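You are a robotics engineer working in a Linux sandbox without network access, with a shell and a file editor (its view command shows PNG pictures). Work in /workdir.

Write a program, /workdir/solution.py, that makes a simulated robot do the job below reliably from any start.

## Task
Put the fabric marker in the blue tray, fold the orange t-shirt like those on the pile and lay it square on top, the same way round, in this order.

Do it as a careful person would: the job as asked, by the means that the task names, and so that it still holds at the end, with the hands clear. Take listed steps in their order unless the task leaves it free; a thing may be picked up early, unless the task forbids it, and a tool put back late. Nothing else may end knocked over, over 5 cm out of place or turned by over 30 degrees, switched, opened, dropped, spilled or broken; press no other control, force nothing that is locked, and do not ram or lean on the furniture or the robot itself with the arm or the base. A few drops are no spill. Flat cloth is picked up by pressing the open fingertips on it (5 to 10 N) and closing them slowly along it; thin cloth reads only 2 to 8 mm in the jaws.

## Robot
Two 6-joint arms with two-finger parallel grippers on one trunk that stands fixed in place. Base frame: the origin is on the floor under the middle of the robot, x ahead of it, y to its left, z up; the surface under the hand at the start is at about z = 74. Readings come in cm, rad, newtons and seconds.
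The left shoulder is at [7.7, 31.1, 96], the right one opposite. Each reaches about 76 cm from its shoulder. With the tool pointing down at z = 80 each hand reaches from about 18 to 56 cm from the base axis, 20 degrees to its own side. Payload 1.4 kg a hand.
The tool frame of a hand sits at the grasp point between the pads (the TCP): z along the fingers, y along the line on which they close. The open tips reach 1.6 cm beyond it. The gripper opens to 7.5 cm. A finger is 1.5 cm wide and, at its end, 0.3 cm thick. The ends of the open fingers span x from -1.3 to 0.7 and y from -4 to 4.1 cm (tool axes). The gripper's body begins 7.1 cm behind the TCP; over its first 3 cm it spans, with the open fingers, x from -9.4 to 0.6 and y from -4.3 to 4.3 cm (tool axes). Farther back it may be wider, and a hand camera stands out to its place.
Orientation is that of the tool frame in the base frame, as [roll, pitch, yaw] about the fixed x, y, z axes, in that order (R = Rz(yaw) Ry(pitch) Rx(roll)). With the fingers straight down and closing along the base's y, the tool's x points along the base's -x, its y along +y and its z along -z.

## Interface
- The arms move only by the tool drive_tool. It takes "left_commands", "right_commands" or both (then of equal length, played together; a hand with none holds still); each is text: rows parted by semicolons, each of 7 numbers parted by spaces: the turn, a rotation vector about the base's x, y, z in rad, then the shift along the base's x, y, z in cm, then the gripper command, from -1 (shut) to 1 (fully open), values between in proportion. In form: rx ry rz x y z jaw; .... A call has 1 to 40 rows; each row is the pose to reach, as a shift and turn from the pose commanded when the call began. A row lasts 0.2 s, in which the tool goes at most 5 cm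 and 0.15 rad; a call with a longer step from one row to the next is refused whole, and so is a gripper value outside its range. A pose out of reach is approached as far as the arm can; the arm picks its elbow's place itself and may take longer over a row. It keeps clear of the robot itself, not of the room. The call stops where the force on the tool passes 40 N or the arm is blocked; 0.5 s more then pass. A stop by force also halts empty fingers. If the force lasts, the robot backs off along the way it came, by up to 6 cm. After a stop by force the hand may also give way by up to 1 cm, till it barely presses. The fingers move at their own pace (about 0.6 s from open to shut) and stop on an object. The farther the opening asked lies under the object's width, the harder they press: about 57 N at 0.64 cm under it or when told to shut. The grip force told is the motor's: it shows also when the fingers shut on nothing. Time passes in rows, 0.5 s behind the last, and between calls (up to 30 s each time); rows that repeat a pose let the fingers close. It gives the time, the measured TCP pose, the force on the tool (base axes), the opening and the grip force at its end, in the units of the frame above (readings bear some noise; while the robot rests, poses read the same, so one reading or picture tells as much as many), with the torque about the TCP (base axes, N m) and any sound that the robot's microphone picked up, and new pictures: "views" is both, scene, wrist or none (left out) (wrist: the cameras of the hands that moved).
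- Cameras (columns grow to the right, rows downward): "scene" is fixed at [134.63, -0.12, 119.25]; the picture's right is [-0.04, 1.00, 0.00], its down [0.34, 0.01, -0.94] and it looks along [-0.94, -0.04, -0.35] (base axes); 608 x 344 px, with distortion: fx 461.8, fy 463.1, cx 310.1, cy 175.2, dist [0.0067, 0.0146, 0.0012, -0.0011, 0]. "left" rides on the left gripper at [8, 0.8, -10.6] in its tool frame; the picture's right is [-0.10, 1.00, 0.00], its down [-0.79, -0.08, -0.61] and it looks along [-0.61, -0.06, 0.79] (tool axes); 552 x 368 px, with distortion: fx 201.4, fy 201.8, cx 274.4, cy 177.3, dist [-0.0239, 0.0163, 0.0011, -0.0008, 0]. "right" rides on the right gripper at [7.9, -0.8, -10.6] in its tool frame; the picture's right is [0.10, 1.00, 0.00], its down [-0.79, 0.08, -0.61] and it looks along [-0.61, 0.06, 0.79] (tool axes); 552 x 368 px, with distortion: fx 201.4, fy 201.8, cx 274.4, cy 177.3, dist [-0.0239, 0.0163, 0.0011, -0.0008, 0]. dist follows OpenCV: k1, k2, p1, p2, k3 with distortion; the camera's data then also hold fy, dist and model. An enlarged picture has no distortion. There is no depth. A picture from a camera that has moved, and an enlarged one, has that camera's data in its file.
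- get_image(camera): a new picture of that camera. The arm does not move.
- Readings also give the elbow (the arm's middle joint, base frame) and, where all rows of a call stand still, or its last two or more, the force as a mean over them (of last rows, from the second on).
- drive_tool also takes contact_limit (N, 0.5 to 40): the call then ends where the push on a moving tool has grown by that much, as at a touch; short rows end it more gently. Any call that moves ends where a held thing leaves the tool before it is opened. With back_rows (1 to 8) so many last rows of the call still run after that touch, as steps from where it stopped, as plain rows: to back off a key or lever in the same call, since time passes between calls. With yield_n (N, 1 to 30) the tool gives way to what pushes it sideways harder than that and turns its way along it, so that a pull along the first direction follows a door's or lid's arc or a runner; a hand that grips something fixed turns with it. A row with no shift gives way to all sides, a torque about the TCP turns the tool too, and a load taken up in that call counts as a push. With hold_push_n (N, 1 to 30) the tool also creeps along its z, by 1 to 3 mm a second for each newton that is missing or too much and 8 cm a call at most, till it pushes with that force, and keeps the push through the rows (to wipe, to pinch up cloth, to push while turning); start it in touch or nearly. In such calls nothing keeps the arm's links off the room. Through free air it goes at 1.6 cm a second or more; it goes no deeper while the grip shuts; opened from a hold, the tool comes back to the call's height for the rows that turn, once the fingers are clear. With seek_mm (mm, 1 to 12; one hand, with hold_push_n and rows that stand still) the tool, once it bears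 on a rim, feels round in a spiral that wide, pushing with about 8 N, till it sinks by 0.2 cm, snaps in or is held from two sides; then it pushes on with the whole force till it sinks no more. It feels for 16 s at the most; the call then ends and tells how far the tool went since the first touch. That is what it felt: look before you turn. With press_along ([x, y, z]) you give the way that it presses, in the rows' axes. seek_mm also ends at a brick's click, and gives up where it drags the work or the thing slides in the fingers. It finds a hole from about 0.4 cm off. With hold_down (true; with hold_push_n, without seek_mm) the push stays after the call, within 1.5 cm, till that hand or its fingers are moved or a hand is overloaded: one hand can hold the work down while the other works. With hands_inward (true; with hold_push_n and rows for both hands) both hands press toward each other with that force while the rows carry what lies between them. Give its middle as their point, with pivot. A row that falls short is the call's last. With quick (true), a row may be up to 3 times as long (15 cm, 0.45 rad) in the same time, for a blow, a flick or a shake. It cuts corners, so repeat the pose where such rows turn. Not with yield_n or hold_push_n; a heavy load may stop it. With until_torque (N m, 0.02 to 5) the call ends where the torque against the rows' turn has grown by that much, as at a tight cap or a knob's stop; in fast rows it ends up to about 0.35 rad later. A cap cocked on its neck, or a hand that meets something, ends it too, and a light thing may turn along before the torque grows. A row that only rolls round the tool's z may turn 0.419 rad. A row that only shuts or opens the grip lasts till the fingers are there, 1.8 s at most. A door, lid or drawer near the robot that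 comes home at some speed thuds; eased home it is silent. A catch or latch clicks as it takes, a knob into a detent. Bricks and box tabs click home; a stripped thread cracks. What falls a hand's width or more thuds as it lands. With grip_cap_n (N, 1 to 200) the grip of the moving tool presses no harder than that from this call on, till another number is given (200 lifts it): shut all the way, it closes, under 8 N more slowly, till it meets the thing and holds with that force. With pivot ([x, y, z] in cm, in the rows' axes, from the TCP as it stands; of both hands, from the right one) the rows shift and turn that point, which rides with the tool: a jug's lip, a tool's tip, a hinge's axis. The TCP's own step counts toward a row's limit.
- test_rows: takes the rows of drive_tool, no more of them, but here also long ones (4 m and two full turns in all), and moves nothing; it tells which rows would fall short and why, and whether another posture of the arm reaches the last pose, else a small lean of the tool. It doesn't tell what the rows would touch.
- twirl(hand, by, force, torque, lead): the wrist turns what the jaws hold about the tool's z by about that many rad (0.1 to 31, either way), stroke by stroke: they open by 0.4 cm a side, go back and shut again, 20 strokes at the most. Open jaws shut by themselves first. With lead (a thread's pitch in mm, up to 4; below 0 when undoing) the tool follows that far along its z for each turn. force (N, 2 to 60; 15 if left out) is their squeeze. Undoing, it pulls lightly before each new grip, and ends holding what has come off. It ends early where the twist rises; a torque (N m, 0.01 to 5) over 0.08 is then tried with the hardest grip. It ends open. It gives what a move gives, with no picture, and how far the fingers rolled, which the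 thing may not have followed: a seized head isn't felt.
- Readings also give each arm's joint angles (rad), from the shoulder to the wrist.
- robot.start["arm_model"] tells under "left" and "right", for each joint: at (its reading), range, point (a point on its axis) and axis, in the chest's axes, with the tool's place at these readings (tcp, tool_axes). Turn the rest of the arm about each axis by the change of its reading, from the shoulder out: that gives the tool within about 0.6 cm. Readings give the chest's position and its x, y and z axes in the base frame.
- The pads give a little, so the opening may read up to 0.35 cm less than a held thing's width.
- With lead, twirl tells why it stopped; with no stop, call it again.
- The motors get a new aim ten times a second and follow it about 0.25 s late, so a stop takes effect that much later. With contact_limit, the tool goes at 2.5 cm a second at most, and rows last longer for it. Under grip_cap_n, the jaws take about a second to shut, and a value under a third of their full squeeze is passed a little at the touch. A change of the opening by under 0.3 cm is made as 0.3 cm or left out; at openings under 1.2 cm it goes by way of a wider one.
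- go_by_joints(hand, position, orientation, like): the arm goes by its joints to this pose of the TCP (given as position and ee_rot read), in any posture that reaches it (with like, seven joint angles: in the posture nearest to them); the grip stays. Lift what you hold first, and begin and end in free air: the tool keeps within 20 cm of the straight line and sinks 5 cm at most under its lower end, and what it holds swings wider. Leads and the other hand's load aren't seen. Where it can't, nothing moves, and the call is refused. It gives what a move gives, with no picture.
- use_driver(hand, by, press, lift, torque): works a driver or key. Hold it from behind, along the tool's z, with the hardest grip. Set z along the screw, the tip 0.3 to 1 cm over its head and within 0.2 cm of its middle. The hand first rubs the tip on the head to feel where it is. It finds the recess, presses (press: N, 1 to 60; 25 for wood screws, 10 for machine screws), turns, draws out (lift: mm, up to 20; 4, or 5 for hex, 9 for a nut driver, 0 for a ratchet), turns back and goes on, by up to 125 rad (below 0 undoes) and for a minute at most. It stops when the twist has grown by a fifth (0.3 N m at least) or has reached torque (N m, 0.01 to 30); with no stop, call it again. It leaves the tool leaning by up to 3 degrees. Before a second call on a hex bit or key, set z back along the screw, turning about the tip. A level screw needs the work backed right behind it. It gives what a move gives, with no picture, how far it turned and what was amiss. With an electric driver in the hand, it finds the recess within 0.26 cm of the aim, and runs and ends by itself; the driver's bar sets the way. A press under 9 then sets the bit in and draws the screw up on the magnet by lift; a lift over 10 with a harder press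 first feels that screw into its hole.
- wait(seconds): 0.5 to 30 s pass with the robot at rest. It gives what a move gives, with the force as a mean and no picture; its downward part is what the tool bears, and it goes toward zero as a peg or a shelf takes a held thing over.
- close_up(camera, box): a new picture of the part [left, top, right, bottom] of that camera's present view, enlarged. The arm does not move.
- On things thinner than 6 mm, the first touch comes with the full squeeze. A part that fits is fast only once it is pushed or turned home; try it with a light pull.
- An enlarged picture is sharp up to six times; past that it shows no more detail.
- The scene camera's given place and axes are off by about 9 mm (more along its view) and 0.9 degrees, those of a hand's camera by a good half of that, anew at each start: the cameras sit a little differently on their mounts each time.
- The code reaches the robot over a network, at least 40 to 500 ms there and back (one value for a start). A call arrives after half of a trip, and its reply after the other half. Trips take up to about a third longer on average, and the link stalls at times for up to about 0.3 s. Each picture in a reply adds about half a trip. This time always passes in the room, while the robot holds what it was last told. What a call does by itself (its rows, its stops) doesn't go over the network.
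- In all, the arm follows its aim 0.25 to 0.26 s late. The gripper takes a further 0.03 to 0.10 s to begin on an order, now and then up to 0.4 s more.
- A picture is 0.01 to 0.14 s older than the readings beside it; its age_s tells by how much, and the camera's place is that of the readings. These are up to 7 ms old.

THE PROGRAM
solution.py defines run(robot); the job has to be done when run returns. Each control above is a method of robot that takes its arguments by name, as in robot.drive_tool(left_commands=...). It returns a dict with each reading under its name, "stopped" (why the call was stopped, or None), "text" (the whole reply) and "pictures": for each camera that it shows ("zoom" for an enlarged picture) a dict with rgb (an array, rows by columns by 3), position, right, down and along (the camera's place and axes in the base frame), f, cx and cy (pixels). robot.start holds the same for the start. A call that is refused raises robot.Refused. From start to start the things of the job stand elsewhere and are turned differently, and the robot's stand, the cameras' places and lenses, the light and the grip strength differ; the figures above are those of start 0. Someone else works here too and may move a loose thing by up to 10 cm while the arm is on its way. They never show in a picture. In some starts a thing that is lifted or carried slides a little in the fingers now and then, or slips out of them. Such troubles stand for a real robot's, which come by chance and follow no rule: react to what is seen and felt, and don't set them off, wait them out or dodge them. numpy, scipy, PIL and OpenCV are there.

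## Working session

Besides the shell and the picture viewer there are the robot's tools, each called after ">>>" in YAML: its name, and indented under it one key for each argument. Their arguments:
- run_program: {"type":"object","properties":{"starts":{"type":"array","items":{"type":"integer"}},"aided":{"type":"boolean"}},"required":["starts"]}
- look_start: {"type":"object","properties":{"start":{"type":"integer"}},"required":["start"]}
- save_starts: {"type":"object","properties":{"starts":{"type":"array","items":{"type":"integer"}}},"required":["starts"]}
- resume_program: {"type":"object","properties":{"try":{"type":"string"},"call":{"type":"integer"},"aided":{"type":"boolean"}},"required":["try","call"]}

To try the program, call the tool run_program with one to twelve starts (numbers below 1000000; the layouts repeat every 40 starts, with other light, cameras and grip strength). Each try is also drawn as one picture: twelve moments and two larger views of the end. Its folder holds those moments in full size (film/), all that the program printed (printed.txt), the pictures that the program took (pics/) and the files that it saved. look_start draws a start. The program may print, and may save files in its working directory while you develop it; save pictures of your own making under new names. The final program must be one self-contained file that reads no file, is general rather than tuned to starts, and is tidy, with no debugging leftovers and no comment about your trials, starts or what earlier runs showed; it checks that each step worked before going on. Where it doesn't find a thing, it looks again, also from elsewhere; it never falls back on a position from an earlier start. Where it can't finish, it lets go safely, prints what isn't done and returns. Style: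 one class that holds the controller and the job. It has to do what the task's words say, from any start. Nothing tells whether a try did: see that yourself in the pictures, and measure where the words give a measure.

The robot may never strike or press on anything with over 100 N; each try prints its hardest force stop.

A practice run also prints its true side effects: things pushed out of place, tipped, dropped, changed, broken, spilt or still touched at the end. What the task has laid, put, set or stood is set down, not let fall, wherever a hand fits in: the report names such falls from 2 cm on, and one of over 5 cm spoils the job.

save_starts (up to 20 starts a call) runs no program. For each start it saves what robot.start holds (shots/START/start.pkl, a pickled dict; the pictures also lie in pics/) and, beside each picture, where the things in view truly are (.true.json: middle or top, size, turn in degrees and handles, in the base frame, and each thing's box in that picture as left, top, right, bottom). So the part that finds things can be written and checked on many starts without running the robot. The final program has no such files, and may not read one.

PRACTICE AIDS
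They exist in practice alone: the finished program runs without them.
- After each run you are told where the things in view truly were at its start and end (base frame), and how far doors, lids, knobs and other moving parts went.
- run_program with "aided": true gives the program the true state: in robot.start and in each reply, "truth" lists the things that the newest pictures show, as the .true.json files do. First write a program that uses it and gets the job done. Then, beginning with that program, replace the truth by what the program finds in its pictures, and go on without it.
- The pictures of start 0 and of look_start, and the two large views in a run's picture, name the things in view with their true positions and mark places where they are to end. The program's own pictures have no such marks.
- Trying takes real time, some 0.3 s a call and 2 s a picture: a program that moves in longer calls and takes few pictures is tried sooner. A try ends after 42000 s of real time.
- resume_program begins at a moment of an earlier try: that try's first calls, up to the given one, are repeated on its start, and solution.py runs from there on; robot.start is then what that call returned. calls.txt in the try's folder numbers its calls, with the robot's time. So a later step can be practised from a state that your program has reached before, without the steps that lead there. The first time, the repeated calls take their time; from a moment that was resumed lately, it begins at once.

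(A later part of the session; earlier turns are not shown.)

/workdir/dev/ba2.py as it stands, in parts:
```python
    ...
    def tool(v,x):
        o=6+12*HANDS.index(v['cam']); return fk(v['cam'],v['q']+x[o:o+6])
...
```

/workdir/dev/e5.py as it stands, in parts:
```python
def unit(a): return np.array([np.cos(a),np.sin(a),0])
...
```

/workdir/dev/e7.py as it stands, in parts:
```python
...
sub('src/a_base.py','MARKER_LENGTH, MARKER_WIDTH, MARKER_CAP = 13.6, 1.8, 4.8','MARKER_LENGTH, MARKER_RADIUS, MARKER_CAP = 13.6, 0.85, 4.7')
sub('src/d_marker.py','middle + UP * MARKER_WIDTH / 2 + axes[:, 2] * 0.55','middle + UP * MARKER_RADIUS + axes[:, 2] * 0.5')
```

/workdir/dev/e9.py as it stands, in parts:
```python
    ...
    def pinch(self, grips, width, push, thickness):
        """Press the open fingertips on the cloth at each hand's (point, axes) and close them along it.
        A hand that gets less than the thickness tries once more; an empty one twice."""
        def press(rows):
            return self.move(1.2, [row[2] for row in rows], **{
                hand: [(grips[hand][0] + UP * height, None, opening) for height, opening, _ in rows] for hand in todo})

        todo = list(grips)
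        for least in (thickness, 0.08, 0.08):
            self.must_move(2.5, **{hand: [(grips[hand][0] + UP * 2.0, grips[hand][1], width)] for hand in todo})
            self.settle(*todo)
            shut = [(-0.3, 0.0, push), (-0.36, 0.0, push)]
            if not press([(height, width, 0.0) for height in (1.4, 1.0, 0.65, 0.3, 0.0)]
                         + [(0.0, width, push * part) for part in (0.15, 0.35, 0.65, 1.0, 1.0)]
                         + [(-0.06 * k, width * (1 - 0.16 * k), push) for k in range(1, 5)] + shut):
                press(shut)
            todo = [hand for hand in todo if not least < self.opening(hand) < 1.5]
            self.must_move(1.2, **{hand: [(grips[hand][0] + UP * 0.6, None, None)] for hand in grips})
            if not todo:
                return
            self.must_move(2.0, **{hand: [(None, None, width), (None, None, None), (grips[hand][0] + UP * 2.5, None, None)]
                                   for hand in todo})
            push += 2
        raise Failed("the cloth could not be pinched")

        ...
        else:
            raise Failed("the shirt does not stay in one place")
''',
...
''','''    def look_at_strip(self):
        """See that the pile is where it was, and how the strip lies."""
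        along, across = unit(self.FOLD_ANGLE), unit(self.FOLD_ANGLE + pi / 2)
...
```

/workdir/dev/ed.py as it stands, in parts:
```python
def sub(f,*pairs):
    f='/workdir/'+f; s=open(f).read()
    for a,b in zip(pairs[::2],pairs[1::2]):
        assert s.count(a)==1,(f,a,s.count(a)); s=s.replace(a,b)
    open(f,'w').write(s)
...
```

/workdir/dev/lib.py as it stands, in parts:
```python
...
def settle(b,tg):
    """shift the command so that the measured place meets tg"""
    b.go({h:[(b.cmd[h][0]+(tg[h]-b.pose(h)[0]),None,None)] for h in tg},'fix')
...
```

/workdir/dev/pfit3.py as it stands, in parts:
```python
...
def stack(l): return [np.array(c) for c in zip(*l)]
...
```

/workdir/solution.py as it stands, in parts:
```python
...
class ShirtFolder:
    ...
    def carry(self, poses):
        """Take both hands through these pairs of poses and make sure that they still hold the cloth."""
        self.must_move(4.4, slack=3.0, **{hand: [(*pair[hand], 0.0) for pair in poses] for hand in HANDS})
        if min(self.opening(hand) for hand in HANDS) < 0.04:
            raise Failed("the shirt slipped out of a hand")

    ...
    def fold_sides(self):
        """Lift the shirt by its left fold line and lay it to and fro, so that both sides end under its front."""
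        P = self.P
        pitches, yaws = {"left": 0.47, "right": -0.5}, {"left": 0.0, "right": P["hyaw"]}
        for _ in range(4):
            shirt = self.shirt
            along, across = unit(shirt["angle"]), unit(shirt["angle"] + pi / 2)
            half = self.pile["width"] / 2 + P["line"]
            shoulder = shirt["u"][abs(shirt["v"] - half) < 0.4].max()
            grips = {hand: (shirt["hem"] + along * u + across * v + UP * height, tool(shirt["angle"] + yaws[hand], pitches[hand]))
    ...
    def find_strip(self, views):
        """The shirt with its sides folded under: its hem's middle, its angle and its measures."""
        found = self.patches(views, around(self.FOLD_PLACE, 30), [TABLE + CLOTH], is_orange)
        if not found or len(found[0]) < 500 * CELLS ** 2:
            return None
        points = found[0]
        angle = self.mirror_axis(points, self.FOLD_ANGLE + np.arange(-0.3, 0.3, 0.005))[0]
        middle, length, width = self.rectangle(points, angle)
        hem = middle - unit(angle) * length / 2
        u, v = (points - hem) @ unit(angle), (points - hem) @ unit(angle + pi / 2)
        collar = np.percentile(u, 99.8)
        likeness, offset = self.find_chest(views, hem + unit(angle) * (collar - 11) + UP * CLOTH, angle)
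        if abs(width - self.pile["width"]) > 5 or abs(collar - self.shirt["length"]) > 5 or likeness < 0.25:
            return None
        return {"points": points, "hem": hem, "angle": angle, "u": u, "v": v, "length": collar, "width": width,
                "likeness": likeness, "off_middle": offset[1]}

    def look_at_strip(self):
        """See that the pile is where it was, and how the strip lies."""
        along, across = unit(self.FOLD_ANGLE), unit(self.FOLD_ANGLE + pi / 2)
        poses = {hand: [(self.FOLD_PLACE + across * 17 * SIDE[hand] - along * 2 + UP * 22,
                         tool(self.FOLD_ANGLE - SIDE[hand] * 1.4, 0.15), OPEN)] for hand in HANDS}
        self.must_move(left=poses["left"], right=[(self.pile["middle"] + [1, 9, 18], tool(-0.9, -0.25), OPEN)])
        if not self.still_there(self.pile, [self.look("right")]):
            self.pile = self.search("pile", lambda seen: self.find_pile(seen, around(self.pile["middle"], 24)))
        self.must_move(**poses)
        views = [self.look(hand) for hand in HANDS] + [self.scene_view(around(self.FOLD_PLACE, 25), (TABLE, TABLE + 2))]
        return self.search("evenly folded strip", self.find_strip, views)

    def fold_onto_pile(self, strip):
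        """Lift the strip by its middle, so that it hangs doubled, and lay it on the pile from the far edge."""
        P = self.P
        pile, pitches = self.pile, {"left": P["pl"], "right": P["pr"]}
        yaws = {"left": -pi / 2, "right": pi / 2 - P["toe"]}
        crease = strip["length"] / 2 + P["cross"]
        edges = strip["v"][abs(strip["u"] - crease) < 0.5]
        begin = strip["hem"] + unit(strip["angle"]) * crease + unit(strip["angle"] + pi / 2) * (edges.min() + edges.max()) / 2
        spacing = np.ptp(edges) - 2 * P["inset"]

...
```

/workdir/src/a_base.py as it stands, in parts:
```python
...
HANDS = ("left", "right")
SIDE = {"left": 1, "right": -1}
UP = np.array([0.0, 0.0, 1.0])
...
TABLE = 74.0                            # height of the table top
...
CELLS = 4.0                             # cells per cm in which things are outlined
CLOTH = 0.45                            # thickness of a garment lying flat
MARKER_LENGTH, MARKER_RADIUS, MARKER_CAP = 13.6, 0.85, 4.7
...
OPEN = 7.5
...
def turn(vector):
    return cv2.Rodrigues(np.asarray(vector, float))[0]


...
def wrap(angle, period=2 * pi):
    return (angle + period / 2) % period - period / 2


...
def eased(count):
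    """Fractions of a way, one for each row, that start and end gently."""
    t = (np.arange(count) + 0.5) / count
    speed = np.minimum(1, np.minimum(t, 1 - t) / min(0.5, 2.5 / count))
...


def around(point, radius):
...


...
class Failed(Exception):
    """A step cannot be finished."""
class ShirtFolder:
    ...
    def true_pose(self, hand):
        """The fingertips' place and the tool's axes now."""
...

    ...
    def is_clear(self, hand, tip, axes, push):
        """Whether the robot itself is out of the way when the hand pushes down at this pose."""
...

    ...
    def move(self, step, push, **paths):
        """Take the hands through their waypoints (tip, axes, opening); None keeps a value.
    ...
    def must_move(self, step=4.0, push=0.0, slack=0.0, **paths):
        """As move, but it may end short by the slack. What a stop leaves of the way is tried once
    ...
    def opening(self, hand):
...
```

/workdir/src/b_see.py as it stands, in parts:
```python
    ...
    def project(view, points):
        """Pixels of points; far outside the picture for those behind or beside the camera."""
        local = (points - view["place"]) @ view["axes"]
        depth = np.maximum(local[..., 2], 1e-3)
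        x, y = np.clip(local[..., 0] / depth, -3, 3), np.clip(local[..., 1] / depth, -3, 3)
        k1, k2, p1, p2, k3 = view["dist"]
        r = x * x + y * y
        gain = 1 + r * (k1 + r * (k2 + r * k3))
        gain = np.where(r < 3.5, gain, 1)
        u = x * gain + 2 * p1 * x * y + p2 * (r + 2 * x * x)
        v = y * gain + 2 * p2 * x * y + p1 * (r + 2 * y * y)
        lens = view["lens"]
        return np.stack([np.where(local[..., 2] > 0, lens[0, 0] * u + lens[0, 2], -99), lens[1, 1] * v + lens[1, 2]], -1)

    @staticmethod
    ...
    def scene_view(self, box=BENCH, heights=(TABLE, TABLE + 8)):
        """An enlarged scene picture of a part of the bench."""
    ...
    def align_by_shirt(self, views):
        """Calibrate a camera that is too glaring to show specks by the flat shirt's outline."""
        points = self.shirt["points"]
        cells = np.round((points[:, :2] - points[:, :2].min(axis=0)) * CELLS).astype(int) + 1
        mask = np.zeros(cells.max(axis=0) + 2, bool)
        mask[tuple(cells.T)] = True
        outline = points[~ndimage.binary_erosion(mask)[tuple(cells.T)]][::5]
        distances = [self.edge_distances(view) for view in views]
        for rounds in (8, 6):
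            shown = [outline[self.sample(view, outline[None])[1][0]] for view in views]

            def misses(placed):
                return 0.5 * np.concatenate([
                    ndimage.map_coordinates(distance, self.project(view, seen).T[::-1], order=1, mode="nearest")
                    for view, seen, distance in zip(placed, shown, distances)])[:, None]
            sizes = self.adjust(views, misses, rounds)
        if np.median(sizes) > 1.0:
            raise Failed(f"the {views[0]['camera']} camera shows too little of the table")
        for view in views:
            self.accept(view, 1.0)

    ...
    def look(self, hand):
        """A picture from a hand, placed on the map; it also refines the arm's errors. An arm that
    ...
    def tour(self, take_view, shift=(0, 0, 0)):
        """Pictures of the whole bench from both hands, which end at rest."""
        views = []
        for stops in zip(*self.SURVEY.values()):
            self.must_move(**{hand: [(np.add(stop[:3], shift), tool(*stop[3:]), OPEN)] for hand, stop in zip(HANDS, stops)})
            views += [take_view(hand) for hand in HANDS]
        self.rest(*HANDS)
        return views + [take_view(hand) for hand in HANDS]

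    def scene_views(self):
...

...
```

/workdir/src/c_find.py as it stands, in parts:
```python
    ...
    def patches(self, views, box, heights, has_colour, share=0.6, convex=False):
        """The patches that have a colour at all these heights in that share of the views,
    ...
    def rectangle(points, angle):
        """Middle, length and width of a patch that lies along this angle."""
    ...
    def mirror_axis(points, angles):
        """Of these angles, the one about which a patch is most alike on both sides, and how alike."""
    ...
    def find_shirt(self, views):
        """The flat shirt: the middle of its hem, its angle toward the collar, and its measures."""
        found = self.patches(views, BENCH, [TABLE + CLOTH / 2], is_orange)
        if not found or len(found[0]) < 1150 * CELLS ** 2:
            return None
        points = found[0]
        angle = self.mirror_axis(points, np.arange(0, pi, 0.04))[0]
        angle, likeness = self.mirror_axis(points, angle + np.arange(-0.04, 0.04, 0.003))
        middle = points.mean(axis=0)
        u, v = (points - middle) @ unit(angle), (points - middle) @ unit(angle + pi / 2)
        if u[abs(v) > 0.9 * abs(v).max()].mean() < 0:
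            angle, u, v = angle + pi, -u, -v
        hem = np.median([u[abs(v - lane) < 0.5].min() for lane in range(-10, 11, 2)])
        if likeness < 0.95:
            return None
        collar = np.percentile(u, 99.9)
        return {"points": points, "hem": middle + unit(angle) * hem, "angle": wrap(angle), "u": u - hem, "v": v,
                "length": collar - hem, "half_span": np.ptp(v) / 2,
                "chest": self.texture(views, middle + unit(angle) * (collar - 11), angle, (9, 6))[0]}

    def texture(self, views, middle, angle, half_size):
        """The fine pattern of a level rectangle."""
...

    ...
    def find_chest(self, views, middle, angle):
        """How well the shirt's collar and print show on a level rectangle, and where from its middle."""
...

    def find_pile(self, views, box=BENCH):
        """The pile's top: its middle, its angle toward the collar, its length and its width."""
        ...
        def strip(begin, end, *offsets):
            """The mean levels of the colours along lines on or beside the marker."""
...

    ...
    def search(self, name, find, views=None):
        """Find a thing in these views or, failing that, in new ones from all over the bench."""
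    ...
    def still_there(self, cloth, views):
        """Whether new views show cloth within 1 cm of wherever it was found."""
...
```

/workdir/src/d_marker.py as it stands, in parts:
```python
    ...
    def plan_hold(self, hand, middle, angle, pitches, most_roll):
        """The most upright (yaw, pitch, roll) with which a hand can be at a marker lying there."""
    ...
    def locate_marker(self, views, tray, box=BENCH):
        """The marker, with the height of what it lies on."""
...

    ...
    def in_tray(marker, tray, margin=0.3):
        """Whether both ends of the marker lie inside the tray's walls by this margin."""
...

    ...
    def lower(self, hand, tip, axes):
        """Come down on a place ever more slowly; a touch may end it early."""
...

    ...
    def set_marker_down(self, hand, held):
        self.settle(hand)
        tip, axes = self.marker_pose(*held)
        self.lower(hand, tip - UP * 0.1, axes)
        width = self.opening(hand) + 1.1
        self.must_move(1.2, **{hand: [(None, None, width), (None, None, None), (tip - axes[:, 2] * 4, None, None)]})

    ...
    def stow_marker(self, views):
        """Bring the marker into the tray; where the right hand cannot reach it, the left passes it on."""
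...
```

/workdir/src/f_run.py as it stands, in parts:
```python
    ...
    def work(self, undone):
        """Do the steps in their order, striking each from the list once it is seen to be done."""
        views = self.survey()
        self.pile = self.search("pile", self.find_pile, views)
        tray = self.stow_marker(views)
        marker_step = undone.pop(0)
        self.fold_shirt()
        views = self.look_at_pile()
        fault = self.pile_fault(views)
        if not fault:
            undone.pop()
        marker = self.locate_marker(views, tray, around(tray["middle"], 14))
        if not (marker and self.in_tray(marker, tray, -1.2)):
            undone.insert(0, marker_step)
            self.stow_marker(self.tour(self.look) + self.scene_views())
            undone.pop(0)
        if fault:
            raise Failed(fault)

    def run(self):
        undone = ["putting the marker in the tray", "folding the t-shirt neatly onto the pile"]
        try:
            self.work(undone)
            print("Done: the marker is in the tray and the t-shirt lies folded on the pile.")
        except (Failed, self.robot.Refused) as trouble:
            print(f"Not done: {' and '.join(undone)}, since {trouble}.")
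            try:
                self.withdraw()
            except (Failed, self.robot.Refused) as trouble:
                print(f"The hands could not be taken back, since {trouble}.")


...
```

```bash
cd /workdir; cp -r src dev/src_026; cat dev/ed.py; cat > src/e_fold.py <<'EOF'
    # ---------------------------------------------------------------- the shirt

    FOLD_PLACE, FOLD_ANGLE = np.array([42.8, 4.0, TABLE]), 0.7      # where both hands can fold the sides
    PRESS = 8.5                         # N on the cloth while the fingers close
    BEND = 1.3                          # what a fold adds to the width beyond its line
    SIDE_STRETCH, STRIP_STRETCH = 1.7, 1.2      # the hands part by this much to keep the cloth taut
    HEM_DROP = 1.3                      # the cloth gathered in the grip at the hem
    GRIP_INSET = 3.3                    # from the strip's edges to the hands
    SMOOTHING = 4.0                     # the last of the way onto the pile, which draws the shirt flat

    def pinch(self, grips, widths, thickness):
        """Press the open fingertips on the cloth at each hand's (point, axes) and close them along it.
        A hand that gets less than its thickness has missed a layer and tries again."""
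        def press(rows):
            return self.move(1.2, [row[2] for row in rows], **{
                hand: [(grips[hand][0] + UP * height, None, widths[hand] * part) for height, part, _ in rows]
                for hand in todo})

        todo, push = list(grips), self.PRESS
        for attempt in range(3):
            self.must_move(2.5, **{hand: [(grips[hand][0] + UP * 2.0, grips[hand][1], widths[hand])] for hand in todo})
            self.settle(*todo)
            shut = [(-0.3, 0.0, push), (-0.36, 0.0, push)]
            if not press([(height, 1.0, 0.0) for height in (1.4, 1.0, 0.65, 0.3, 0.0)]
                         + [(0.0, 1.0, push * part) for part in (0.15, 0.35, 0.65, 1.0, 1.0)]
                         + [(-0.06 * k, 1 - 0.16 * k, push) for k in range(1, 5)] + shut):
                press(shut)
            self.must_move(1.2, **{hand: [(grips[hand][0] + UP * 0.6, None, None)] for hand in grips})
            todo = [hand for hand in todo if not (thickness[hand] if attempt < 2 else 0.08) < self.opening(hand) < 1.5]
            if not todo:
                return
            self.must_move(2.0, **{
                hand: [(None, None, widths[hand]), (None, None, None), (grips[hand][0] + UP * 2.5, None, None)]
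                for hand in todo})
            push = min(push + 1.5, 10.0)
        raise Failed("the cloth could not be pinched")

    def carry(self, poses):
        """Take both hands through these pairs of poses and make sure that they still hold the cloth."""
        self.must_move(4.4, slack=3.0, **{hand: [(*pair[hand], 0.0) for pair in poses] for hand in HANDS})
        if min(self.opening(hand) for hand in HANDS) < 0.04:
            raise Failed("the shirt slipped out of a hand")

    def let_go(self, width, aside):
        """Open the hands a little and draw them out of the cloth, up and to one side."""
        offsets = (UP * 0.2 + aside * 0.5, UP * 0.5 + aside * 0.7, UP * 3 + aside, UP * 9 + aside * 1.5)
        self.must_move(3.0, **{hand: [(self.goal[hand][0] + offset, None, width) for offset in offsets] for hand in HANDS})

    def grip_fold_line(self, half, yaws, pitches):
        """Pinch the flat shirt at its shoulder and its hem, this far left of its middle, and lift it a little.
        Gives the distance between the grips, and the hands' poses."""
        widths = {"left": 3.2, "right": 3.8}
        for _ in range(4):
            shirt = self.shirt
            along, across = unit(shirt["angle"]), unit(shirt["angle"] + pi / 2)
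            axes = {hand: tool(shirt["angle"] + yaws[hand], pitches[hand]) for hand in HANDS}
            line = shirt["hem"] + across * half
            shoulder = line + along * (shirt["u"][abs(shirt["v"] - half) < 0.4].max() - 2.0) + UP * 0.2
            hem = line + along * 2.4 + UP * 0.8
            self.must_move(left=[(shoulder + UP * 14, axes["left"], widths["left"]), (shoulder + UP * 9, None, None)],
                           right=[(hem + UP * 17 + along * 6 - across * 18, axes["right"], widths["right"]),
                                  (hem + UP * 8 + along * 3 - across * 11, None, None)])
            if self.still_there(shirt, [self.look(hand) for hand in HANDS]):
                break
            self.shirt = self.search("flat shirt", self.find_shirt)
        else:
            raise Failed("the shirt does not stay in one place")
        for _ in range(3):
            if not self.is_clear("right", hem - along * 0.8, axes["right"], self.PRESS + 3):
                hem = hem + along * 0.7
        self.must_move(2.5, left=[(shoulder + UP * 5, None, None), (shoulder + UP * 2, None, None)],
                       right=[(hem + UP * 2.5 + along - across * 4, None, None), (hem + UP * 2, None, None)])
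        points = {"left": shoulder, "right": hem}
        self.pinch({hand: (points[hand], axes[hand]) for hand in HANDS}, widths, {"left": 0.08, "right": 0.27})
        lift = {"left": UP * 4.6, "right": UP * 4.2 - across * 2.5}
        poses = [{hand: (points[hand] + lift[hand] * part, axes[hand]) for hand in HANDS} for part in (0.5, 1.0)]
        self.carry(poses)
        return np.linalg.norm(shoulder - hem), poses[-1]

    def fold_sides(self):
        """Lift the shirt by its left fold line and lay it to and fro, so that both sides end under its front."""
        yaws, pitches = {"left": 0.0, "right": -0.45}, {"left": 0.47, "right": -0.5}
        half = self.pile["width"] / 2 - self.BEND
        spacing, lifted = self.grip_fold_line(half, yaws, pitches)

        def pair(middle, angle, raised=1.0, laid=0.0):
            """Both hands' poses, with the shirt that far raised and that far laid down again."""
            along, across = unit(angle), unit(angle + pi / 2)
            drop = {"left": 0.0, "right": self.HEM_DROP * raised * (UP * (1 - laid) + across * laid)}
            return {hand: (middle + along * SIDE[hand] * (spacing + self.SIDE_STRETCH * raised) / 2 - drop[hand],
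                           turn(-along * 0.3 * laid)
                           @ tool(angle + yaws[hand], pitches[hand] * (1 - raised) + (0.03 + 0.31 * SIDE[hand]) * raised))
                    for hand in HANDS}

        def over_place(sideways, height):
            return self.FOLD_PLACE + unit(self.FOLD_ANGLE + pi / 2) * sideways + UP * height

        # From the top to the knee the hanging side is laid out; from there the front is drawn back over it.
        hang = self.shirt["half_span"] + half + 1.1
        knee = np.array([-12.0, 2 * half + 0.6])
        top = np.array([knee[0] + 1.15 * (hang - knee[1]), hang])
        end = np.array([half - 0.7, 1.3])
        begin = (lifted["left"][0] + lifted["right"][0]) / 2
        turned = atan2(*(lifted["left"][0] - lifted["right"][0])[1::-1]) - self.FOLD_ANGLE
        self.carry([pair(begin + (over_place(*top) - begin) * t, self.FOLD_ANGLE + turned * max(0, 1 - t) ** 1.6, t)
                    for t in eased(14)])
        self.carry([pair(over_place(*(top + (knee - top) * t)), self.FOLD_ANGLE) for t in eased(12)])
        self.carry([pair(over_place(*(knee + (end - knee) * t + 4.25 * t * (1 - t))), self.FOLD_ANGLE, 1.0, t)
                    for t in eased(13)])
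        self.let_go(2.5, unit(self.FOLD_ANGLE + pi / 2))

    def find_strip(self, views):
        """The shirt with its sides folded under: its hem's middle, its angle and its measures."""
        found = self.patches(views, around(self.FOLD_PLACE, 30), [TABLE + CLOTH], is_orange)
        if not found or len(found[0]) < 500 * CELLS ** 2:
            return None
        points = found[0]
        angle = self.mirror_axis(points, self.FOLD_ANGLE + np.arange(-0.3, 0.3, 0.005))[0]
        middle, length, width = self.rectangle(points, angle)
        hem = middle - unit(angle) * length / 2
        u, v = (points - hem) @ unit(angle), (points - hem) @ unit(angle + pi / 2)
        collar = np.percentile(u, 99.8)
        likeness = self.find_chest(views, hem + unit(angle) * (collar - 11) + UP * CLOTH, angle)[0]
        if abs(width - self.pile["width"]) > 5 or abs(collar - self.shirt["length"]) > 5 or likeness < 0.25:
            return None
        return {"points": points, "hem": hem, "angle": angle, "u": u, "v": v, "length": collar, "width": width}

    def look_at_strip(self):
        """See that the pile is where it was, and how the strip lies."""
        along, across = unit(self.FOLD_ANGLE), unit(self.FOLD_ANGLE + pi / 2)
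        poses = {hand: [(self.FOLD_PLACE + across * 17 * SIDE[hand] - along * 2 + UP * 22,
                         tool(self.FOLD_ANGLE - SIDE[hand] * 1.4, 0.15), OPEN)] for hand in HANDS}
        self.must_move(left=poses["left"], right=[(self.pile["middle"] + [1, 9, 18], tool(-0.9, -0.25), OPEN)])
        if not self.still_there(self.pile, [self.look("right")]):
            self.pile = self.search("pile", lambda seen: self.find_pile(seen, around(self.pile["middle"], 24)))
        self.must_move(**poses)
        views = [self.look(hand) for hand in HANDS] + [self.scene_view(around(self.FOLD_PLACE, 25), (TABLE, TABLE + 2))]
        return self.search("evenly folded strip", self.find_strip, views)

    def fold_onto_pile(self, strip):
        """Lift the strip by its middle, so that it hangs doubled, and lay it on the pile from the far edge."""
        pile = self.pile
        yaws, pitches = {"left": -pi / 2, "right": pi / 2 - 0.2}, {"left": 0.7, "right": 0.3}
        along, across = unit(strip["angle"]), unit(strip["angle"] + pi / 2)
        crease = strip["length"] / 2 - 0.7
        edges = strip["v"][abs(strip["u"] - crease) < 0.5]
        begin = strip["hem"] + along * crease + across * (edges.min() + edges.max()) / 2 + UP * CLOTH
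        spacing = np.ptp(edges) - 2 * self.GRIP_INSET

        def pair(middle, angle, roll=0.0, stretch=self.STRIP_STRETCH):
            return {hand: (middle + unit(angle + pi / 2) * SIDE[hand] * (spacing + stretch) / 2,
                           turn(unit(angle + pi / 2) * roll) @ tool(angle + yaws[hand], pitches[hand])) for hand in HANDS}

        grips, width = pair(begin, strip["angle"], stretch=0.0), 5.0
        self.must_move(**{hand: [(point + UP * 8 + across * SIDE[hand] * 2, axes, width)]
                          for hand, (point, axes) in grips.items()})
        self.pinch(grips, dict.fromkeys(HANDS, width), dict.fromkeys(HANDS, 0.42))
        hang = strip["length"] - crease + 0.3
        lifted = begin + UP * (hang + 1.5)
        self.carry([pair(begin + (lifted - begin) * t, strip["angle"]) for t in eased(11)])

        # The hanging ends touch down beyond the pile's collar edge and are drawn onto it at the last.
        toward, roll = unit(pile["angle"]), 0.12
        top = pile["middle"] + toward * (pile["length"] / 2 + 2.9) + unit(pile["angle"] + pi / 2) * 0.6 + UP * (hang + 0.6)
        end = pile["middle"] - toward * (pile["length"] / 2 - 1.9) + UP * 2.2
        low, short = top - UP * self.SMOOTHING, end + toward * self.SMOOTHING + UP * 0.4
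        turned = wrap(pile["angle"] - strip["angle"])
        self.carry([pair(lifted + (top - lifted) * [t, t, min(1, 2 * t)], strip["angle"] + turned * min(1, 1.3 * t))
                    for t in eased(17)])
        self.carry([pair(top + (low - top) * t, pile["angle"]) for t in eased(4)]
                   + [pair(low + (short - low) * t + (UP - toward) * 2.83 * t * (1 - t), pile["angle"], roll * t)
                      for t in eased(12)])
        self.settle(*HANDS)
        self.carry([pair(short + (end - short) * t, pile["angle"], roll) for t in eased(6)])
        self.let_go(2.2, toward * 0.9)

EOF
sed -n '/def look_at_pile/,$p' dev/src_026/e_fold.py >> src/e_fold.py; tail -55 src/e_fold.py | head -10
```

```text
def sub(f,*pairs):
    f='/workdir/'+f; s=open(f).read()
    for a,b in zip(pairs[::2],pairs[1::2]):
        assert s.count(a)==1,(f,a,s.count(a)); s=s.replace(a,b)
    open(f,'w').write(s)
def cut(f,begin,end,new):
    f='/workdir/'+f; s=open(f).read(); a=s.index(begin); b=s.index(end,a) if end else len(s); open(f,'w').write(s[:a]+new+s[b:])
        self.carry([pair(lifted + (top - lifted) * [t, t, min(1, 2 * t)], strip["angle"] + turned * min(1, 1.3 * t))
                    for t in eased(17)])
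        self.carry([pair(top + (low - top) * t, pile["angle"]) for t in eased(4)]
                   + [pair(low + (short - low) * t + (UP - toward) * 2.83 * t * (1 - t), pile["angle"], roll * t)
                      for t in eased(12)])
        self.settle(*HANDS)
        self.carry([pair(short + (end - short) * t, pile["angle"], roll) for t in eased(6)])
        self.let_go(2.2, toward * 0.9)

    def look_at_pile(self):
```

```bash
cd /workdir/dev; python3 - <<'EOF'
from ed import *
sub('src/e_fold.py',
'''        widths = {"left": 3.2, "right": 3.8}
''','''        widths, found_again = {"left": 3.2, "right": 3.8}, False
''',
'''            if self.still_there(shirt, [self.look(hand) for hand in HANDS]):
                break
            self.shirt = self.search("flat shirt", self.find_shirt)
''','''            if self.still_there(shirt, [self.look(hand) for hand in HANDS]) or found_again:
                break
            self.shirt = self.search("flat shirt", self.find_shirt)
            found_again = (np.linalg.norm(self.shirt["hem"] - shirt["hem"]) < 1
                           and abs(wrap(self.shirt["angle"] - shirt["angle"])) < 0.03)
''')
sub('src/d_marker.py','self.lower(hand, tip - UP * 0.1, axes)','self.lower(hand, tip + UP * 0.15, axes)')
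sub('src/f_run.py',
'''        marker = self.locate_marker(views, tray, around(tray["middle"], 14))
        if not (marker and self.in_tray(marker, tray, -1.2)):
            undone.insert(0, marker_step)
            self.stow_marker(self.tour(self.look) + self.scene_views())
            undone.pop(0)
''','''        undone.insert(0, marker_step)
        marker = (self.locate_marker(views, tray, around(tray["middle"], 14))
                  or self.search("marker", lambda seen: self.locate_marker(seen, tray)))
        if not self.in_tray(marker, tray, -1.2):
            self.stow_marker(self.tour(self.look) + self.scene_views())
        undone.pop(0)
''',
'''        except (Failed, self.robot.Refused) as trouble:
            print(f"Not done''','''        except Exception as trouble:    # whatever ends the job, the hands have to let go
            print(f"Not done''')
EOF
cd /workdir; cat src/f_run.py; cat dev/dry.py | head -80; awk 'length>125{print FILENAME": "FNR": "length}' src/*.py
```

```text
    # ---------------------------------------------------------------- the job

    def withdraw(self):
        """Set down whatever is held and take both hands away."""
        self.put_down(*HANDS)
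        for hand in HANDS:
            if np.linalg.norm(self.goal[hand][0] - self.rest_pose(hand)[0]) > 1:
                self.rise(hand)

    def work(self, undone):
        """Do the steps in their order, striking each from the list once it is seen to be done."""
        views = self.survey()
        self.pile = self.search("pile", self.find_pile, views)
        tray = self.stow_marker(views)
        marker_step = undone.pop(0)
        self.fold_shirt()
        views = self.look_at_pile()
        fault = self.pile_fault(views)
        if not fault:
            undone.pop()
        undone.insert(0, marker_step)
        marker = (self.locate_marker(views, tray, around(tray["middle"], 14))
                  or self.search("marker", lambda seen: self.locate_marker(seen, tray)))
        if not self.in_tray(marker, tray, -1.2):
            self.stow_marker(self.tour(self.look) + self.scene_views())
        undone.pop(0)
        if fault:
            raise Failed(fault)

    def run(self):
        undone = ["putting the marker in the tray", "folding the t-shirt neatly onto the pile"]
        try:
            self.work(undone)
            print("Done: the marker is in the tray and the t-shirt lies folded on the pile.")
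        except Exception as trouble:    # whatever ends the job, the hands have to let go
            print(f"Not done: {' and '.join(undone)}, since {trouble}.")
            try:
                self.withdraw()
            except (Failed, self.robot.Refused) as trouble:
                print(f"The hands could not be taken back, since {trouble}.")


def run(robot):
    ShirtFolder(robot).run()
"""kinematic dry run with the truth in place of the pictures"""
import sys,time; sys.path.insert(0,'/workdir/dev')
from off import *
import lib,hem
from scipy.spatial.transform import Rotation as Rot
SH=pickle.load(open('/workdir/dev/errs18.pkl','rb'))[0][2]
ALL={}
class Fake:
    def __init__(s,k):
        s.start=pickle.load(open(f'/workdir/shots/{k%40}/start.pkl','rb')); s.k=k; s.r=dict(s.start); s.t=0; s.worst={}; s.tag=''; s.hold={}
        s.c={h:(np.array(s.r[h+'_position']),Rot.from_euler('xyz',s.r[h+'_ee_rot'])) for h in S.HANDS}
    def note(s,k,v):
        if v<s.worst.get(k,(99,))[0]: s.worst[k]=(round(float(v),1),s.tag)
        key=(k,s.tag+(' '+s.info[0] if 'beam' in k else '')); ALL[key]=min(ALL.get(key,(99,0)),(round(float(v),1),s.k,getattr(s,'info',(0,))[1:]))
    def test_rows(s,**a):
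        h=list(a)[0][:-9]; w=np.array(a[h+'_commands'].split(),float); c=hem.beam(h,s.c[h][0]+w[3:6],(Rot.from_rotvec(w[:3])*s.c[h][1]).as_matrix(),(w[6]+1)*3.75)
        return dict(text='ok' if c>0 else 'would fall short')
    def drive_tool(s,**a):
        r=dict(s.r); r['stopped']=None; tr={}; W={}
        for h in S.HANDS:
            if h+'_commands' not in a: continue
            rows=np.array([[float(x) for x in l.split()] for l in a[h+'_commands'].split(';')]); assert len(rows)<=40
            p0,R0=s.c[h]; pp,Rp=p0,R0; tr[h]=[]
            for i,w in enumerate(rows):
                p=p0+w[3:6]; R=Rot.from_rotvec(w[:3])*R0
                assert np.linalg.norm(p-pp)<=5.001 and (R*Rp.inv()).magnitude()<=.1501
                s.note('reach',10*lib.margin(h,p,R.as_matrix())); pp,Rp=p,R; tr[h].append((p,R.as_matrix()))
            W[h]=(rows[:,6]+1)*3.75; s.c[h]=(p,R); r[h+'_position']=list(p); r[h+'_ee_rot']=list(R.as_euler('xyz')); r[h+'_grip_width']=max(1.7 if 'marker' in s.tag else .6,(w[6]+1)*3.75)
        n=len(rows)
        for i in range(0,n):
            P={h:tr[h][i] if h in tr else (s.c[h][0],s.c[h][1].as_matrix()) for h in S.HANDS}
            sp={h:lib.spheres(h,*P[h]) for h in P}
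            s.note('arms',hem.arms(P['left'],P['right']))
            for h in tr:
                s.info=(h[0],int(hem.pfit2.dist(hem.X,P[h][0][None],P[h][1][None],W[h][i:i+1],np.array([S.SIDE[h]]),True).argmin()),np.round(P[h][0]+P[h][1][:,2]*1.6,1).tolist(),np.round(P[h][1][:,2],2).tolist()); s.note('beam',hem.beam(h,*P[h],W[h][i])); e=s.j.error_terms(h,S.ShirtFolder.inverse(h,*P[h]))@s.j.arm_error[h]; p_,R_=P[h][0]+e[:3],S.turn(e[3:])@P[h][1]
                y=sp[h][13:].copy(); y[18:,:3]=(y[18:,:3]-P[h][0])@P[h][1]@R_.T+p_; s.note('cam',(y[-2:,2]-y[-2:,3]).min()-74); s.note('realbeam',hem.beam(h,p_,R_,W[h][i]))
                if 'onto' not in s.tag and 'let_go' not in s.tag:
                    l=abs((y[:,:3]-s.pile['middle'])@S.turn(S.UP*s.pile['angle'])); s.note('pile',(np.linalg.norm(np.maximum(np.c_[l[:,0]-11.5,l[:,1]-9.5,y[:,2]-80.2],0),axis=1)-y[:,3]).min())
        s.t+=n*.2+.7; r['t']=s.t; s.r=r; return r
def rect(c,a,l,w,z):
    g=S.ShirtFolder.grid((-l/2,l/2,-w/2,w/2),0,4.).reshape(-1,3); return g@S.turn(S.UP*a).T+[c[0],c[1],z]
class Dry(S.ShirtFolder):
    def stow_marker(s,v):
        if not os.environ.get('NOM'): return super().stow_marker(v)
        s.m=(s.tray['middle'],s.tray['angle']); return s.tray
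    def move(s,step,push,**p):
        f=sys._getframe(1); n=[]
        while f: n.append(f.f_code.co_name); f=f.f_back
        s.robot.tag='/'.join([x for x in n if x not in('must_move','work','<module>','carry','stow_marker')][:2]); return super().move(step,push,**p)
    def survey(s): (s.rest(*S.HANDS) if os.environ.get('NOM') else s.tour(s.look)); s.shirt=SH; return [1]
    def look(s,h): return 1
    def scene_view(s,*a): return 1
    def still_there(s,*a): return True
    def find_shirt(s,v): return SH
    def find_pile(s,v,b=None): return s.robot.pile
    def find_tray(s,v): return s.tray
    def find_marker(s,v,box=None,floor=74.): return dict(middle=np.r_[s.m[0][:2],floor],angle=s.m[1])
    def set_marker_down(s,h,held): super().set_marker_down(h,held); s.m=held; s.holds.append(np.round(held[1:],1).tolist())
    def find_strip(s,v):
        a=s.FOLD_ANGLE; p=rect(s.FOLD_PLACE+S.unit(a),a,43,19,74.4); hem=s.FOLD_PLACE-S.unit(a)*20.5
        return dict(points=p,hem=hem,angle=a,u=(p-hem)@S.unit(a),v=(p-hem)@S.unit(a+np.pi/2),length=44,width=19,likeness=1,off_middle=0)
    def pile_fault(s,*a): return None
    def judge_pile(s,*a): return []
if __name__=='__main__':
    exec(open('/workdir/dev/var.py').read()); ks=list(map(int,sys.argv[1:]))
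    for k,err,sh,pile in hem.E:
        if ks and k not in ks: continue
        T=truth(k); r=Fake(k); M=T['fabric marker'][0]; Y=T['blue tray'][0]; r.pile=pile; SH.update(sh)
        j=r.j=Dry(r); j.arm_error=err; [j.take_over(h,7.5) for h in S.HANDS]; c=Y.get('top',Y.get('centre')); j.holds=[]
        if hasattr(j,'P'): j.P=dict(j.P,**VAR.get(k,{}))
        j.tray=dict(middle=np.r_[c[:2],74.4],angle=np.radians(Y['yaw']),length=18.6,width=9.2,points=rect(c,np.radians(Y['yaw']),18,9,77)); j.m=(np.array(M['centre']),np.radians(M['yaw']))
        try: j.work([1,2])
        except S.Failed as x: print(k,'FAILED '+str(x)+' '+r.tag)
        if ks: print(k,'t=%.0f'%r.t,j.holds,' '.join('%s %.1f(%s)'%(a,b[0],b[1][:14]) for a,b in r.worst.items()))
    for (a,tag),v in sorted(ALL.items()):
        if v[0]<dict(reach=.3,arms=2.5,beam=2,realbeam=2,cam=1.5,pile=3)[a]: print(a,tag,v)
src/b_see.py: 312: 130
src/c_find.py: 116: 128
src/c_find.py: 179: 133
src/d_marker.py: 72: 126
src/d_marker.py: 138: 131
```

```bash
cd /workdir; awk 'length>120{print FILENAME":"FNR": "$0}' src/*.py; python3 -m pyflakes --version; python3 -m pycodestyle --version
```

```text
src/a_base.py:323:                 done = int(np.argmin(sum(np.linalg.norm([row[0] for row in paths[hand]] - self.true_pose(hand)[0], axis=1)
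src/b_see.py:25:         return np.stack([np.where(local[..., 2] > 0, lens[0, 0] * u + lens[0, 2], -99), lens[1, 1] * v + lens[1, 2]], -1)
src/b_see.py:311:     SURVEY = {"left": [(33, 38, 98, 0.0, 0.15), (46, 32, 96, -1.3, 0.0), (43, 14, 96, -1.1, 0.05), (31, 14, 95, 0.6, -0.1)],
src/b_see.py:312:               "right": [(31, -27, 100, 1.4, -0.15), (49, -34, 96, 0.0, 0.2), (42, -16, 96, 1.3, 0.05), (30, -20, 95, -0.3, -0.1)]}
src/b_see.py:324:             self.must_move(**{hand: [(np.add(stop[:3], shift), tool(*stop[3:]), OPEN)] for hand, stop in zip(HANDS, stops)})
src/c_find.py:116:             seen = [pattern * shown / (np.linalg.norm(pattern * shown) + 1e-6) for pattern, shown in seen if shown.mean() > 0.4]
src/c_find.py:122:         match = cv2.matchTemplate(self.texture(views, middle, angle, (14, 11))[0], self.shirt["chest"], cv2.TM_CCOEFF_NORMED)
src/c_find.py:143:         return {"points": points, "middle": np.r_[middle[:2], top], "angle": wrap(angle), "length": length, "width": width}
src/c_find.py:165:             points = [joints + ahead * along + beside * offset + facing * max(0, MARKER_RADIUS ** 2 - offset ** 2) ** 0.5
src/c_find.py:177:         uneven = np.maximum(abs(strip(0.6, 3, -0.5, 0, 0.5) - barrel), abs(strip(-1.6, -0.6, -0.5, 0.5) - cap)).max(axis=1)
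src/c_find.py:179:         distinct = ((flanks.min(axis=0) > 0.04) & (flanks.mean(axis=0) > 0.22) & (white - black > 0.7) & (edge > 0.5) & (apart > 0.3)
src/d_marker.py:23:         return self.plan_hold(hand, marker["middle"], marker["angle"], np.arange(8) * 0.1, 0.25 if hand == "right" else 0.55)
src/d_marker.py:72:             marker = self.locate_marker([self.look(hand)], tray, box) or self.locate_marker([self.scene_view(box)], tray, box)
src/d_marker.py:91:         self.move(1.0, 0.0, **{hand: [(tip + UP * height, axes, None) for height in (1.7, 1.2, 0.85, 0.6, 0.38, 0.18, 0.0)]})
src/d_marker.py:138:         self.must_move(3.0, **{hand: [(clear, None, max(self.opening(hand), 2.5)), (clear - axes[:, 2] * 3 + UP * 3, None, OPEN)]})
src/e_fold.py:47:         self.must_move(3.0, **{hand: [(self.goal[hand][0] + offset, None, width) for offset in offsets] for hand in HANDS})
src/e_fold.py:94:                            @ tool(angle + yaws[hand], pitches[hand] * (1 - raised) + (0.03 + 0.31 * SIDE[hand]) * raised))
src/e_fold.py:154:                            turn(unit(angle + pi / 2) * roll) @ tool(angle + yaws[hand], pitches[hand])) for hand in HANDS}
src/e_fold.py:166:         top = pile["middle"] + toward * (pile["length"] / 2 + 2.9) + unit(pile["angle"] + pi / 2) * 0.6 + UP * (hang + 0.6)
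python3.13: No module named pyflakes
python3.13: No module named pycodestyle
```

```bash
cd /workdir/dev; python3 - <<'EOF'
from ed import *
sub('src/a_base.py',
'''                done = int(np.argmin(sum(np.linalg.norm([row[0] for row in paths[hand]] - self.true_pose(hand)[0], axis=1)
                                         for hand in paths)))
''','''                gaps = [[row[0] for row in path] - self.true_pose(hand)[0] for hand, path in paths.items()]
                done = int(np.linalg.norm(gaps, axis=2).sum(axis=0).argmin())
''')
sub('src/b_see.py',
'''        lens = view["lens"]
        return np.stack([np.where(local[..., 2] > 0, lens[0, 0] * u + lens[0, 2], -99), lens[1, 1] * v + lens[1, 2]], -1)
''','''        (fx, _, cx), (_, fy, cy) = view["lens"][:2]
        return np.stack([np.where(local[..., 2] > 0, fx * u + cx, -99), fy * v + cy], -1)
''',
'''    SURVEY = {"left": [(33, 38, 98, 0.0, 0.15), (46, 32, 96, -1.3, 0.0), (43, 14, 96, -1.1, 0.05), (31, 14, 95, 0.6, -0.1)],
              "right": [(31, -27, 100, 1.4, -0.15), (49, -34, 96, 0.0, 0.2), (42, -16, 96, 1.3, 0.05), (30, -20, 95, -0.3, -0.1)]}
''','''    # Stops of the left and the right hand from which they see the whole bench: x, y, z, yaw, pitch.
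    SURVEY = [((33, 38, 98, 0.0, 0.15), (31, -27, 100, 1.4, -0.15)),
              ((46, 32, 96, -1.3, 0.0), (49, -34, 96, 0.0, 0.2)),
              ((43, 14, 96, -1.1, 0.05), (42, -16, 96, 1.3, 0.05)),
              ((31, 14, 95, 0.6, -0.1), (30, -20, 95, -0.3, -0.1))]
''',
'''        for stops in zip(*self.SURVEY.values()):
            self.must_move(**{hand: [(np.add(stop[:3], shift), tool(*stop[3:]), OPEN)] for hand, stop in zip(HANDS, stops)})
''','''        for stops in self.SURVEY:
            self.must_move(**{hand: [(np.add(stop[:3], shift), tool(*stop[3:]), OPEN)]
                              for hand, stop in zip(HANDS, stops)})
''')
sub('src/c_find.py',
'''            seen = [pattern * shown / (np.linalg.norm(pattern * shown) + 1e-6) for pattern, shown in seen if shown.mean() > 0.4]
''','''            seen = [pattern * shown for pattern, shown in seen if shown.mean() > 0.4]
            seen = [pattern / (np.linalg.norm(pattern) + 1e-6) for pattern in seen]
''',
'''        match = cv2.matchTemplate(self.texture(views, middle, angle, (14, 11))[0], self.shirt["chest"], cv2.TM_CCOEFF_NORMED)
''','''        pattern = self.texture(views, middle, angle, (14, 11))[0]
        match = cv2.matchTemplate(pattern, self.shirt["chest"], cv2.TM_CCOEFF_NORMED)
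''',
'''"angle": wrap(angle), "length": length, "width": width}

    def find_tray''','''"angle": wrap(angle),
                "length": length, "width": width}

    def find_tray''',
'''            points = [joints + ahead * along + beside * offset + facing * max(0, MARKER_RADIUS ** 2 - offset ** 2) ** 0.5
                      for offset in offsets for along in np.linspace(begin, end, 2 + int(end - begin))]
''','''            lines = [joints + beside * offset + facing * max(0, MARKER_RADIUS ** 2 - offset ** 2) ** 0.5
                     for offset in offsets]
            points = [line + ahead * along for line in lines for along in np.linspace(begin, end, 2 + int(end - begin))]
''',
'''        uneven = np.maximum(abs(strip(0.6, 3, -0.5, 0, 0.5) - barrel), abs(strip(-1.6, -0.6, -0.5, 0.5) - cap)).max(axis=1)
''','''        uneven = np.maximum(abs(strip(0.6, 3, -0.5, 0, 0.5) - barrel), abs(strip(-1.6, -0.6, -0.5, 0.5) - cap))
''',
'''        distinct = ((flanks.min(axis=0) > 0.04) & (flanks.mean(axis=0) > 0.22) & (white - black > 0.7) & (edge > 0.5) & (apart > 0.3)
                    & (uneven < 0.25) & (np.ptp(barrel, axis=1) < 0.2) & (np.ptp(cap, axis=1) < 0.35))
''','''        distinct = ((flanks.min(axis=0) > 0.04) & (flanks.mean(axis=0) > 0.22)
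                    & (white - black > 0.7) & (edge > 0.5) & (apart > 0.3)
                    & (uneven.max(axis=1) < 0.25) & (np.ptp(barrel, axis=1) < 0.2) & (np.ptp(cap, axis=1) < 0.35))
''')
sub('src/d_marker.py',
'''        return self.plan_hold(hand, marker["middle"], marker["angle"], np.arange(8) * 0.1, 0.25 if hand == "right" else 0.55)
''','''        most_roll = 0.25 if hand == "right" else 0.55
        return self.plan_hold(hand, marker["middle"], marker["angle"], np.arange(8) * 0.1, most_roll)
''',
'''            marker = self.locate_marker([self.look(hand)], tray, box) or self.locate_marker([self.scene_view(box)], tray, box)
''','''            marker = (self.locate_marker([self.look(hand)], tray, box)
                      or self.locate_marker([self.scene_view(box)], tray, box))
''',
'''        self.move(1.0, 0.0, **{hand: [(tip + UP * height, axes, None) for height in (1.7, 1.2, 0.85, 0.6, 0.38, 0.18, 0.0)]})
''','''        heights = (1.7, 1.2, 0.85, 0.6, 0.38, 0.18, 0.0)
        self.move(1.0, 0.0, **{hand: [(tip + UP * height, axes, None) for height in heights]})
''',
'''max(self.opening(hand), 2.5)), (clear - axes[:, 2] * 3 + UP * 3, None, OPEN)]})
''','''max(self.opening(hand), 2.5)),
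                                      (clear - axes[:, 2] * 3 + UP * 3, None, OPEN)]})
''')
sub('src/e_fold.py',
'''        self.must_move(3.0, **{hand: [(self.goal[hand][0] + offset, None, width) for offset in offsets] for hand in HANDS})
''','''        self.must_move(3.0, **{hand: [(self.goal[hand][0] + offset, None, width) for offset in offsets]
                               for hand in HANDS})
''',
'''            return {hand: (middle + along * SIDE[hand] * (spacing + self.SIDE_STRETCH * raised) / 2 - drop[hand],
                           turn(-along * 0.3 * laid)
                           @ tool(angle + yaws[hand], pitches[hand] * (1 - raised) + (0.03 + 0.31 * SIDE[hand]) * raised))
                    for hand in HANDS}
''','''            pitch = {hand: pitches[hand] * (1 - raised) + (0.03 + 0.31 * SIDE[hand]) * raised for hand in HANDS}
            return {hand: (middle + along * SIDE[hand] * (spacing + self.SIDE_STRETCH * raised) / 2 - drop[hand],
                           turn(-along * 0.3 * laid) @ tool(angle + yaws[hand], pitch[hand])) for hand in HANDS}
''',
'''            return {hand: (middle + unit(angle + pi / 2) * SIDE[hand] * (spacing + stretch) / 2,
                           turn(unit(angle + pi / 2) * roll) @ tool(angle + yaws[hand], pitches[hand])) for hand in HANDS}
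''','''            line = unit(angle + pi / 2)
            return {hand: (middle + line * SIDE[hand] * (spacing + stretch) / 2,
                           turn(line * roll) @ tool(angle + yaws[hand], pitches[hand])) for hand in HANDS}
''',
'''        toward, roll = unit(pile["angle"]), 0.12
        top = pile["middle"] + toward * (pile["length"] / 2 + 2.9) + unit(pile["angle"] + pi / 2) * 0.6 + UP * (hang + 0.6)
''','''        toward, leftward, roll = unit(pile["angle"]), unit(pile["angle"] + pi / 2), 0.12
        top = pile["middle"] + toward * (pile["length"] / 2 + 2.9) + leftward * 0.6 + UP * (hang + 0.6)
''')
EOF
cd /workdir; awk 'length>120{print FILENAME":"FNR": "$0}' src/*.py
cat src/*.py > solution.py; python3 -c "import ast;ast.parse(open('solution.py').read())"; wc solution.py
export OMP_NUM_THREADS=1 OPENBLAS_NUM_THREADS=1; cat dev/off.py | head -20; cd dev; time python3 dry.py 0 5 16 2>&1 | tail -30
```

```text
 1399  9252 76897 solution.py
"""offline helpers: rebuild a survey from a run's raw.pkl"""
import sys,pickle,cv2,numpy as np,json,glob,types,os
np.set_printoptions(precision=2,suppress=True,linewidth=200)
def module():
    m=types.ModuleType('S'); src=''.join(open(f).read() for f in sorted(glob.glob('/workdir/src/*.py'))); exec(compile(src,'S','exec'),m.__dict__); return m
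S=module()
class R: pass
def truth(k):
    o={}
    for f in glob.glob(f'/workdir/shots/{k%40}/pics/*.true.json'):
        d=json.load(open(f)); d=d if isinstance(d,list) else d.get('things',d)
        for t in d: o.setdefault(t['name'],[]).append(t)
    return o
def survey(k,run='014',fresh=False):
    r=R(); r.start=pickle.load(open(f'/workdir/shots/{k%40}/start.pkl','rb')); j=S.ShirtFolder(r)
    c=f'/tmp/sv_{run}_{k}.pkl'
    if os.path.exists(c) and not fresh:
        d,v=pickle.load(open(c,'rb')); j.__dict__.update(d); return j,v
    v,_,_=pickle.load(open(f'/workdir/runs/{run}_start{k}/raw.pkl','rb'))
    for h in S.HANDS: j.find_fingers(h,[x for x in v if x['camera']==h])
Traceback (most recent call last):
  File "/workdir/dev/dry.py", line 6, in <module>
    SH=pickle.load(open('/workdir/dev/errs18.pkl','rb'))[0][2]
                   ~~~~^^^^^^^^^^^^^^^^^^^^^^^^^^^^^^^^
FileNotFoundError: [Errno 2] No such file or directory: '/workdir/dev/errs18.pkl'
real	0m0.815s
user	0m0.578s
sys	0m0.118s
```

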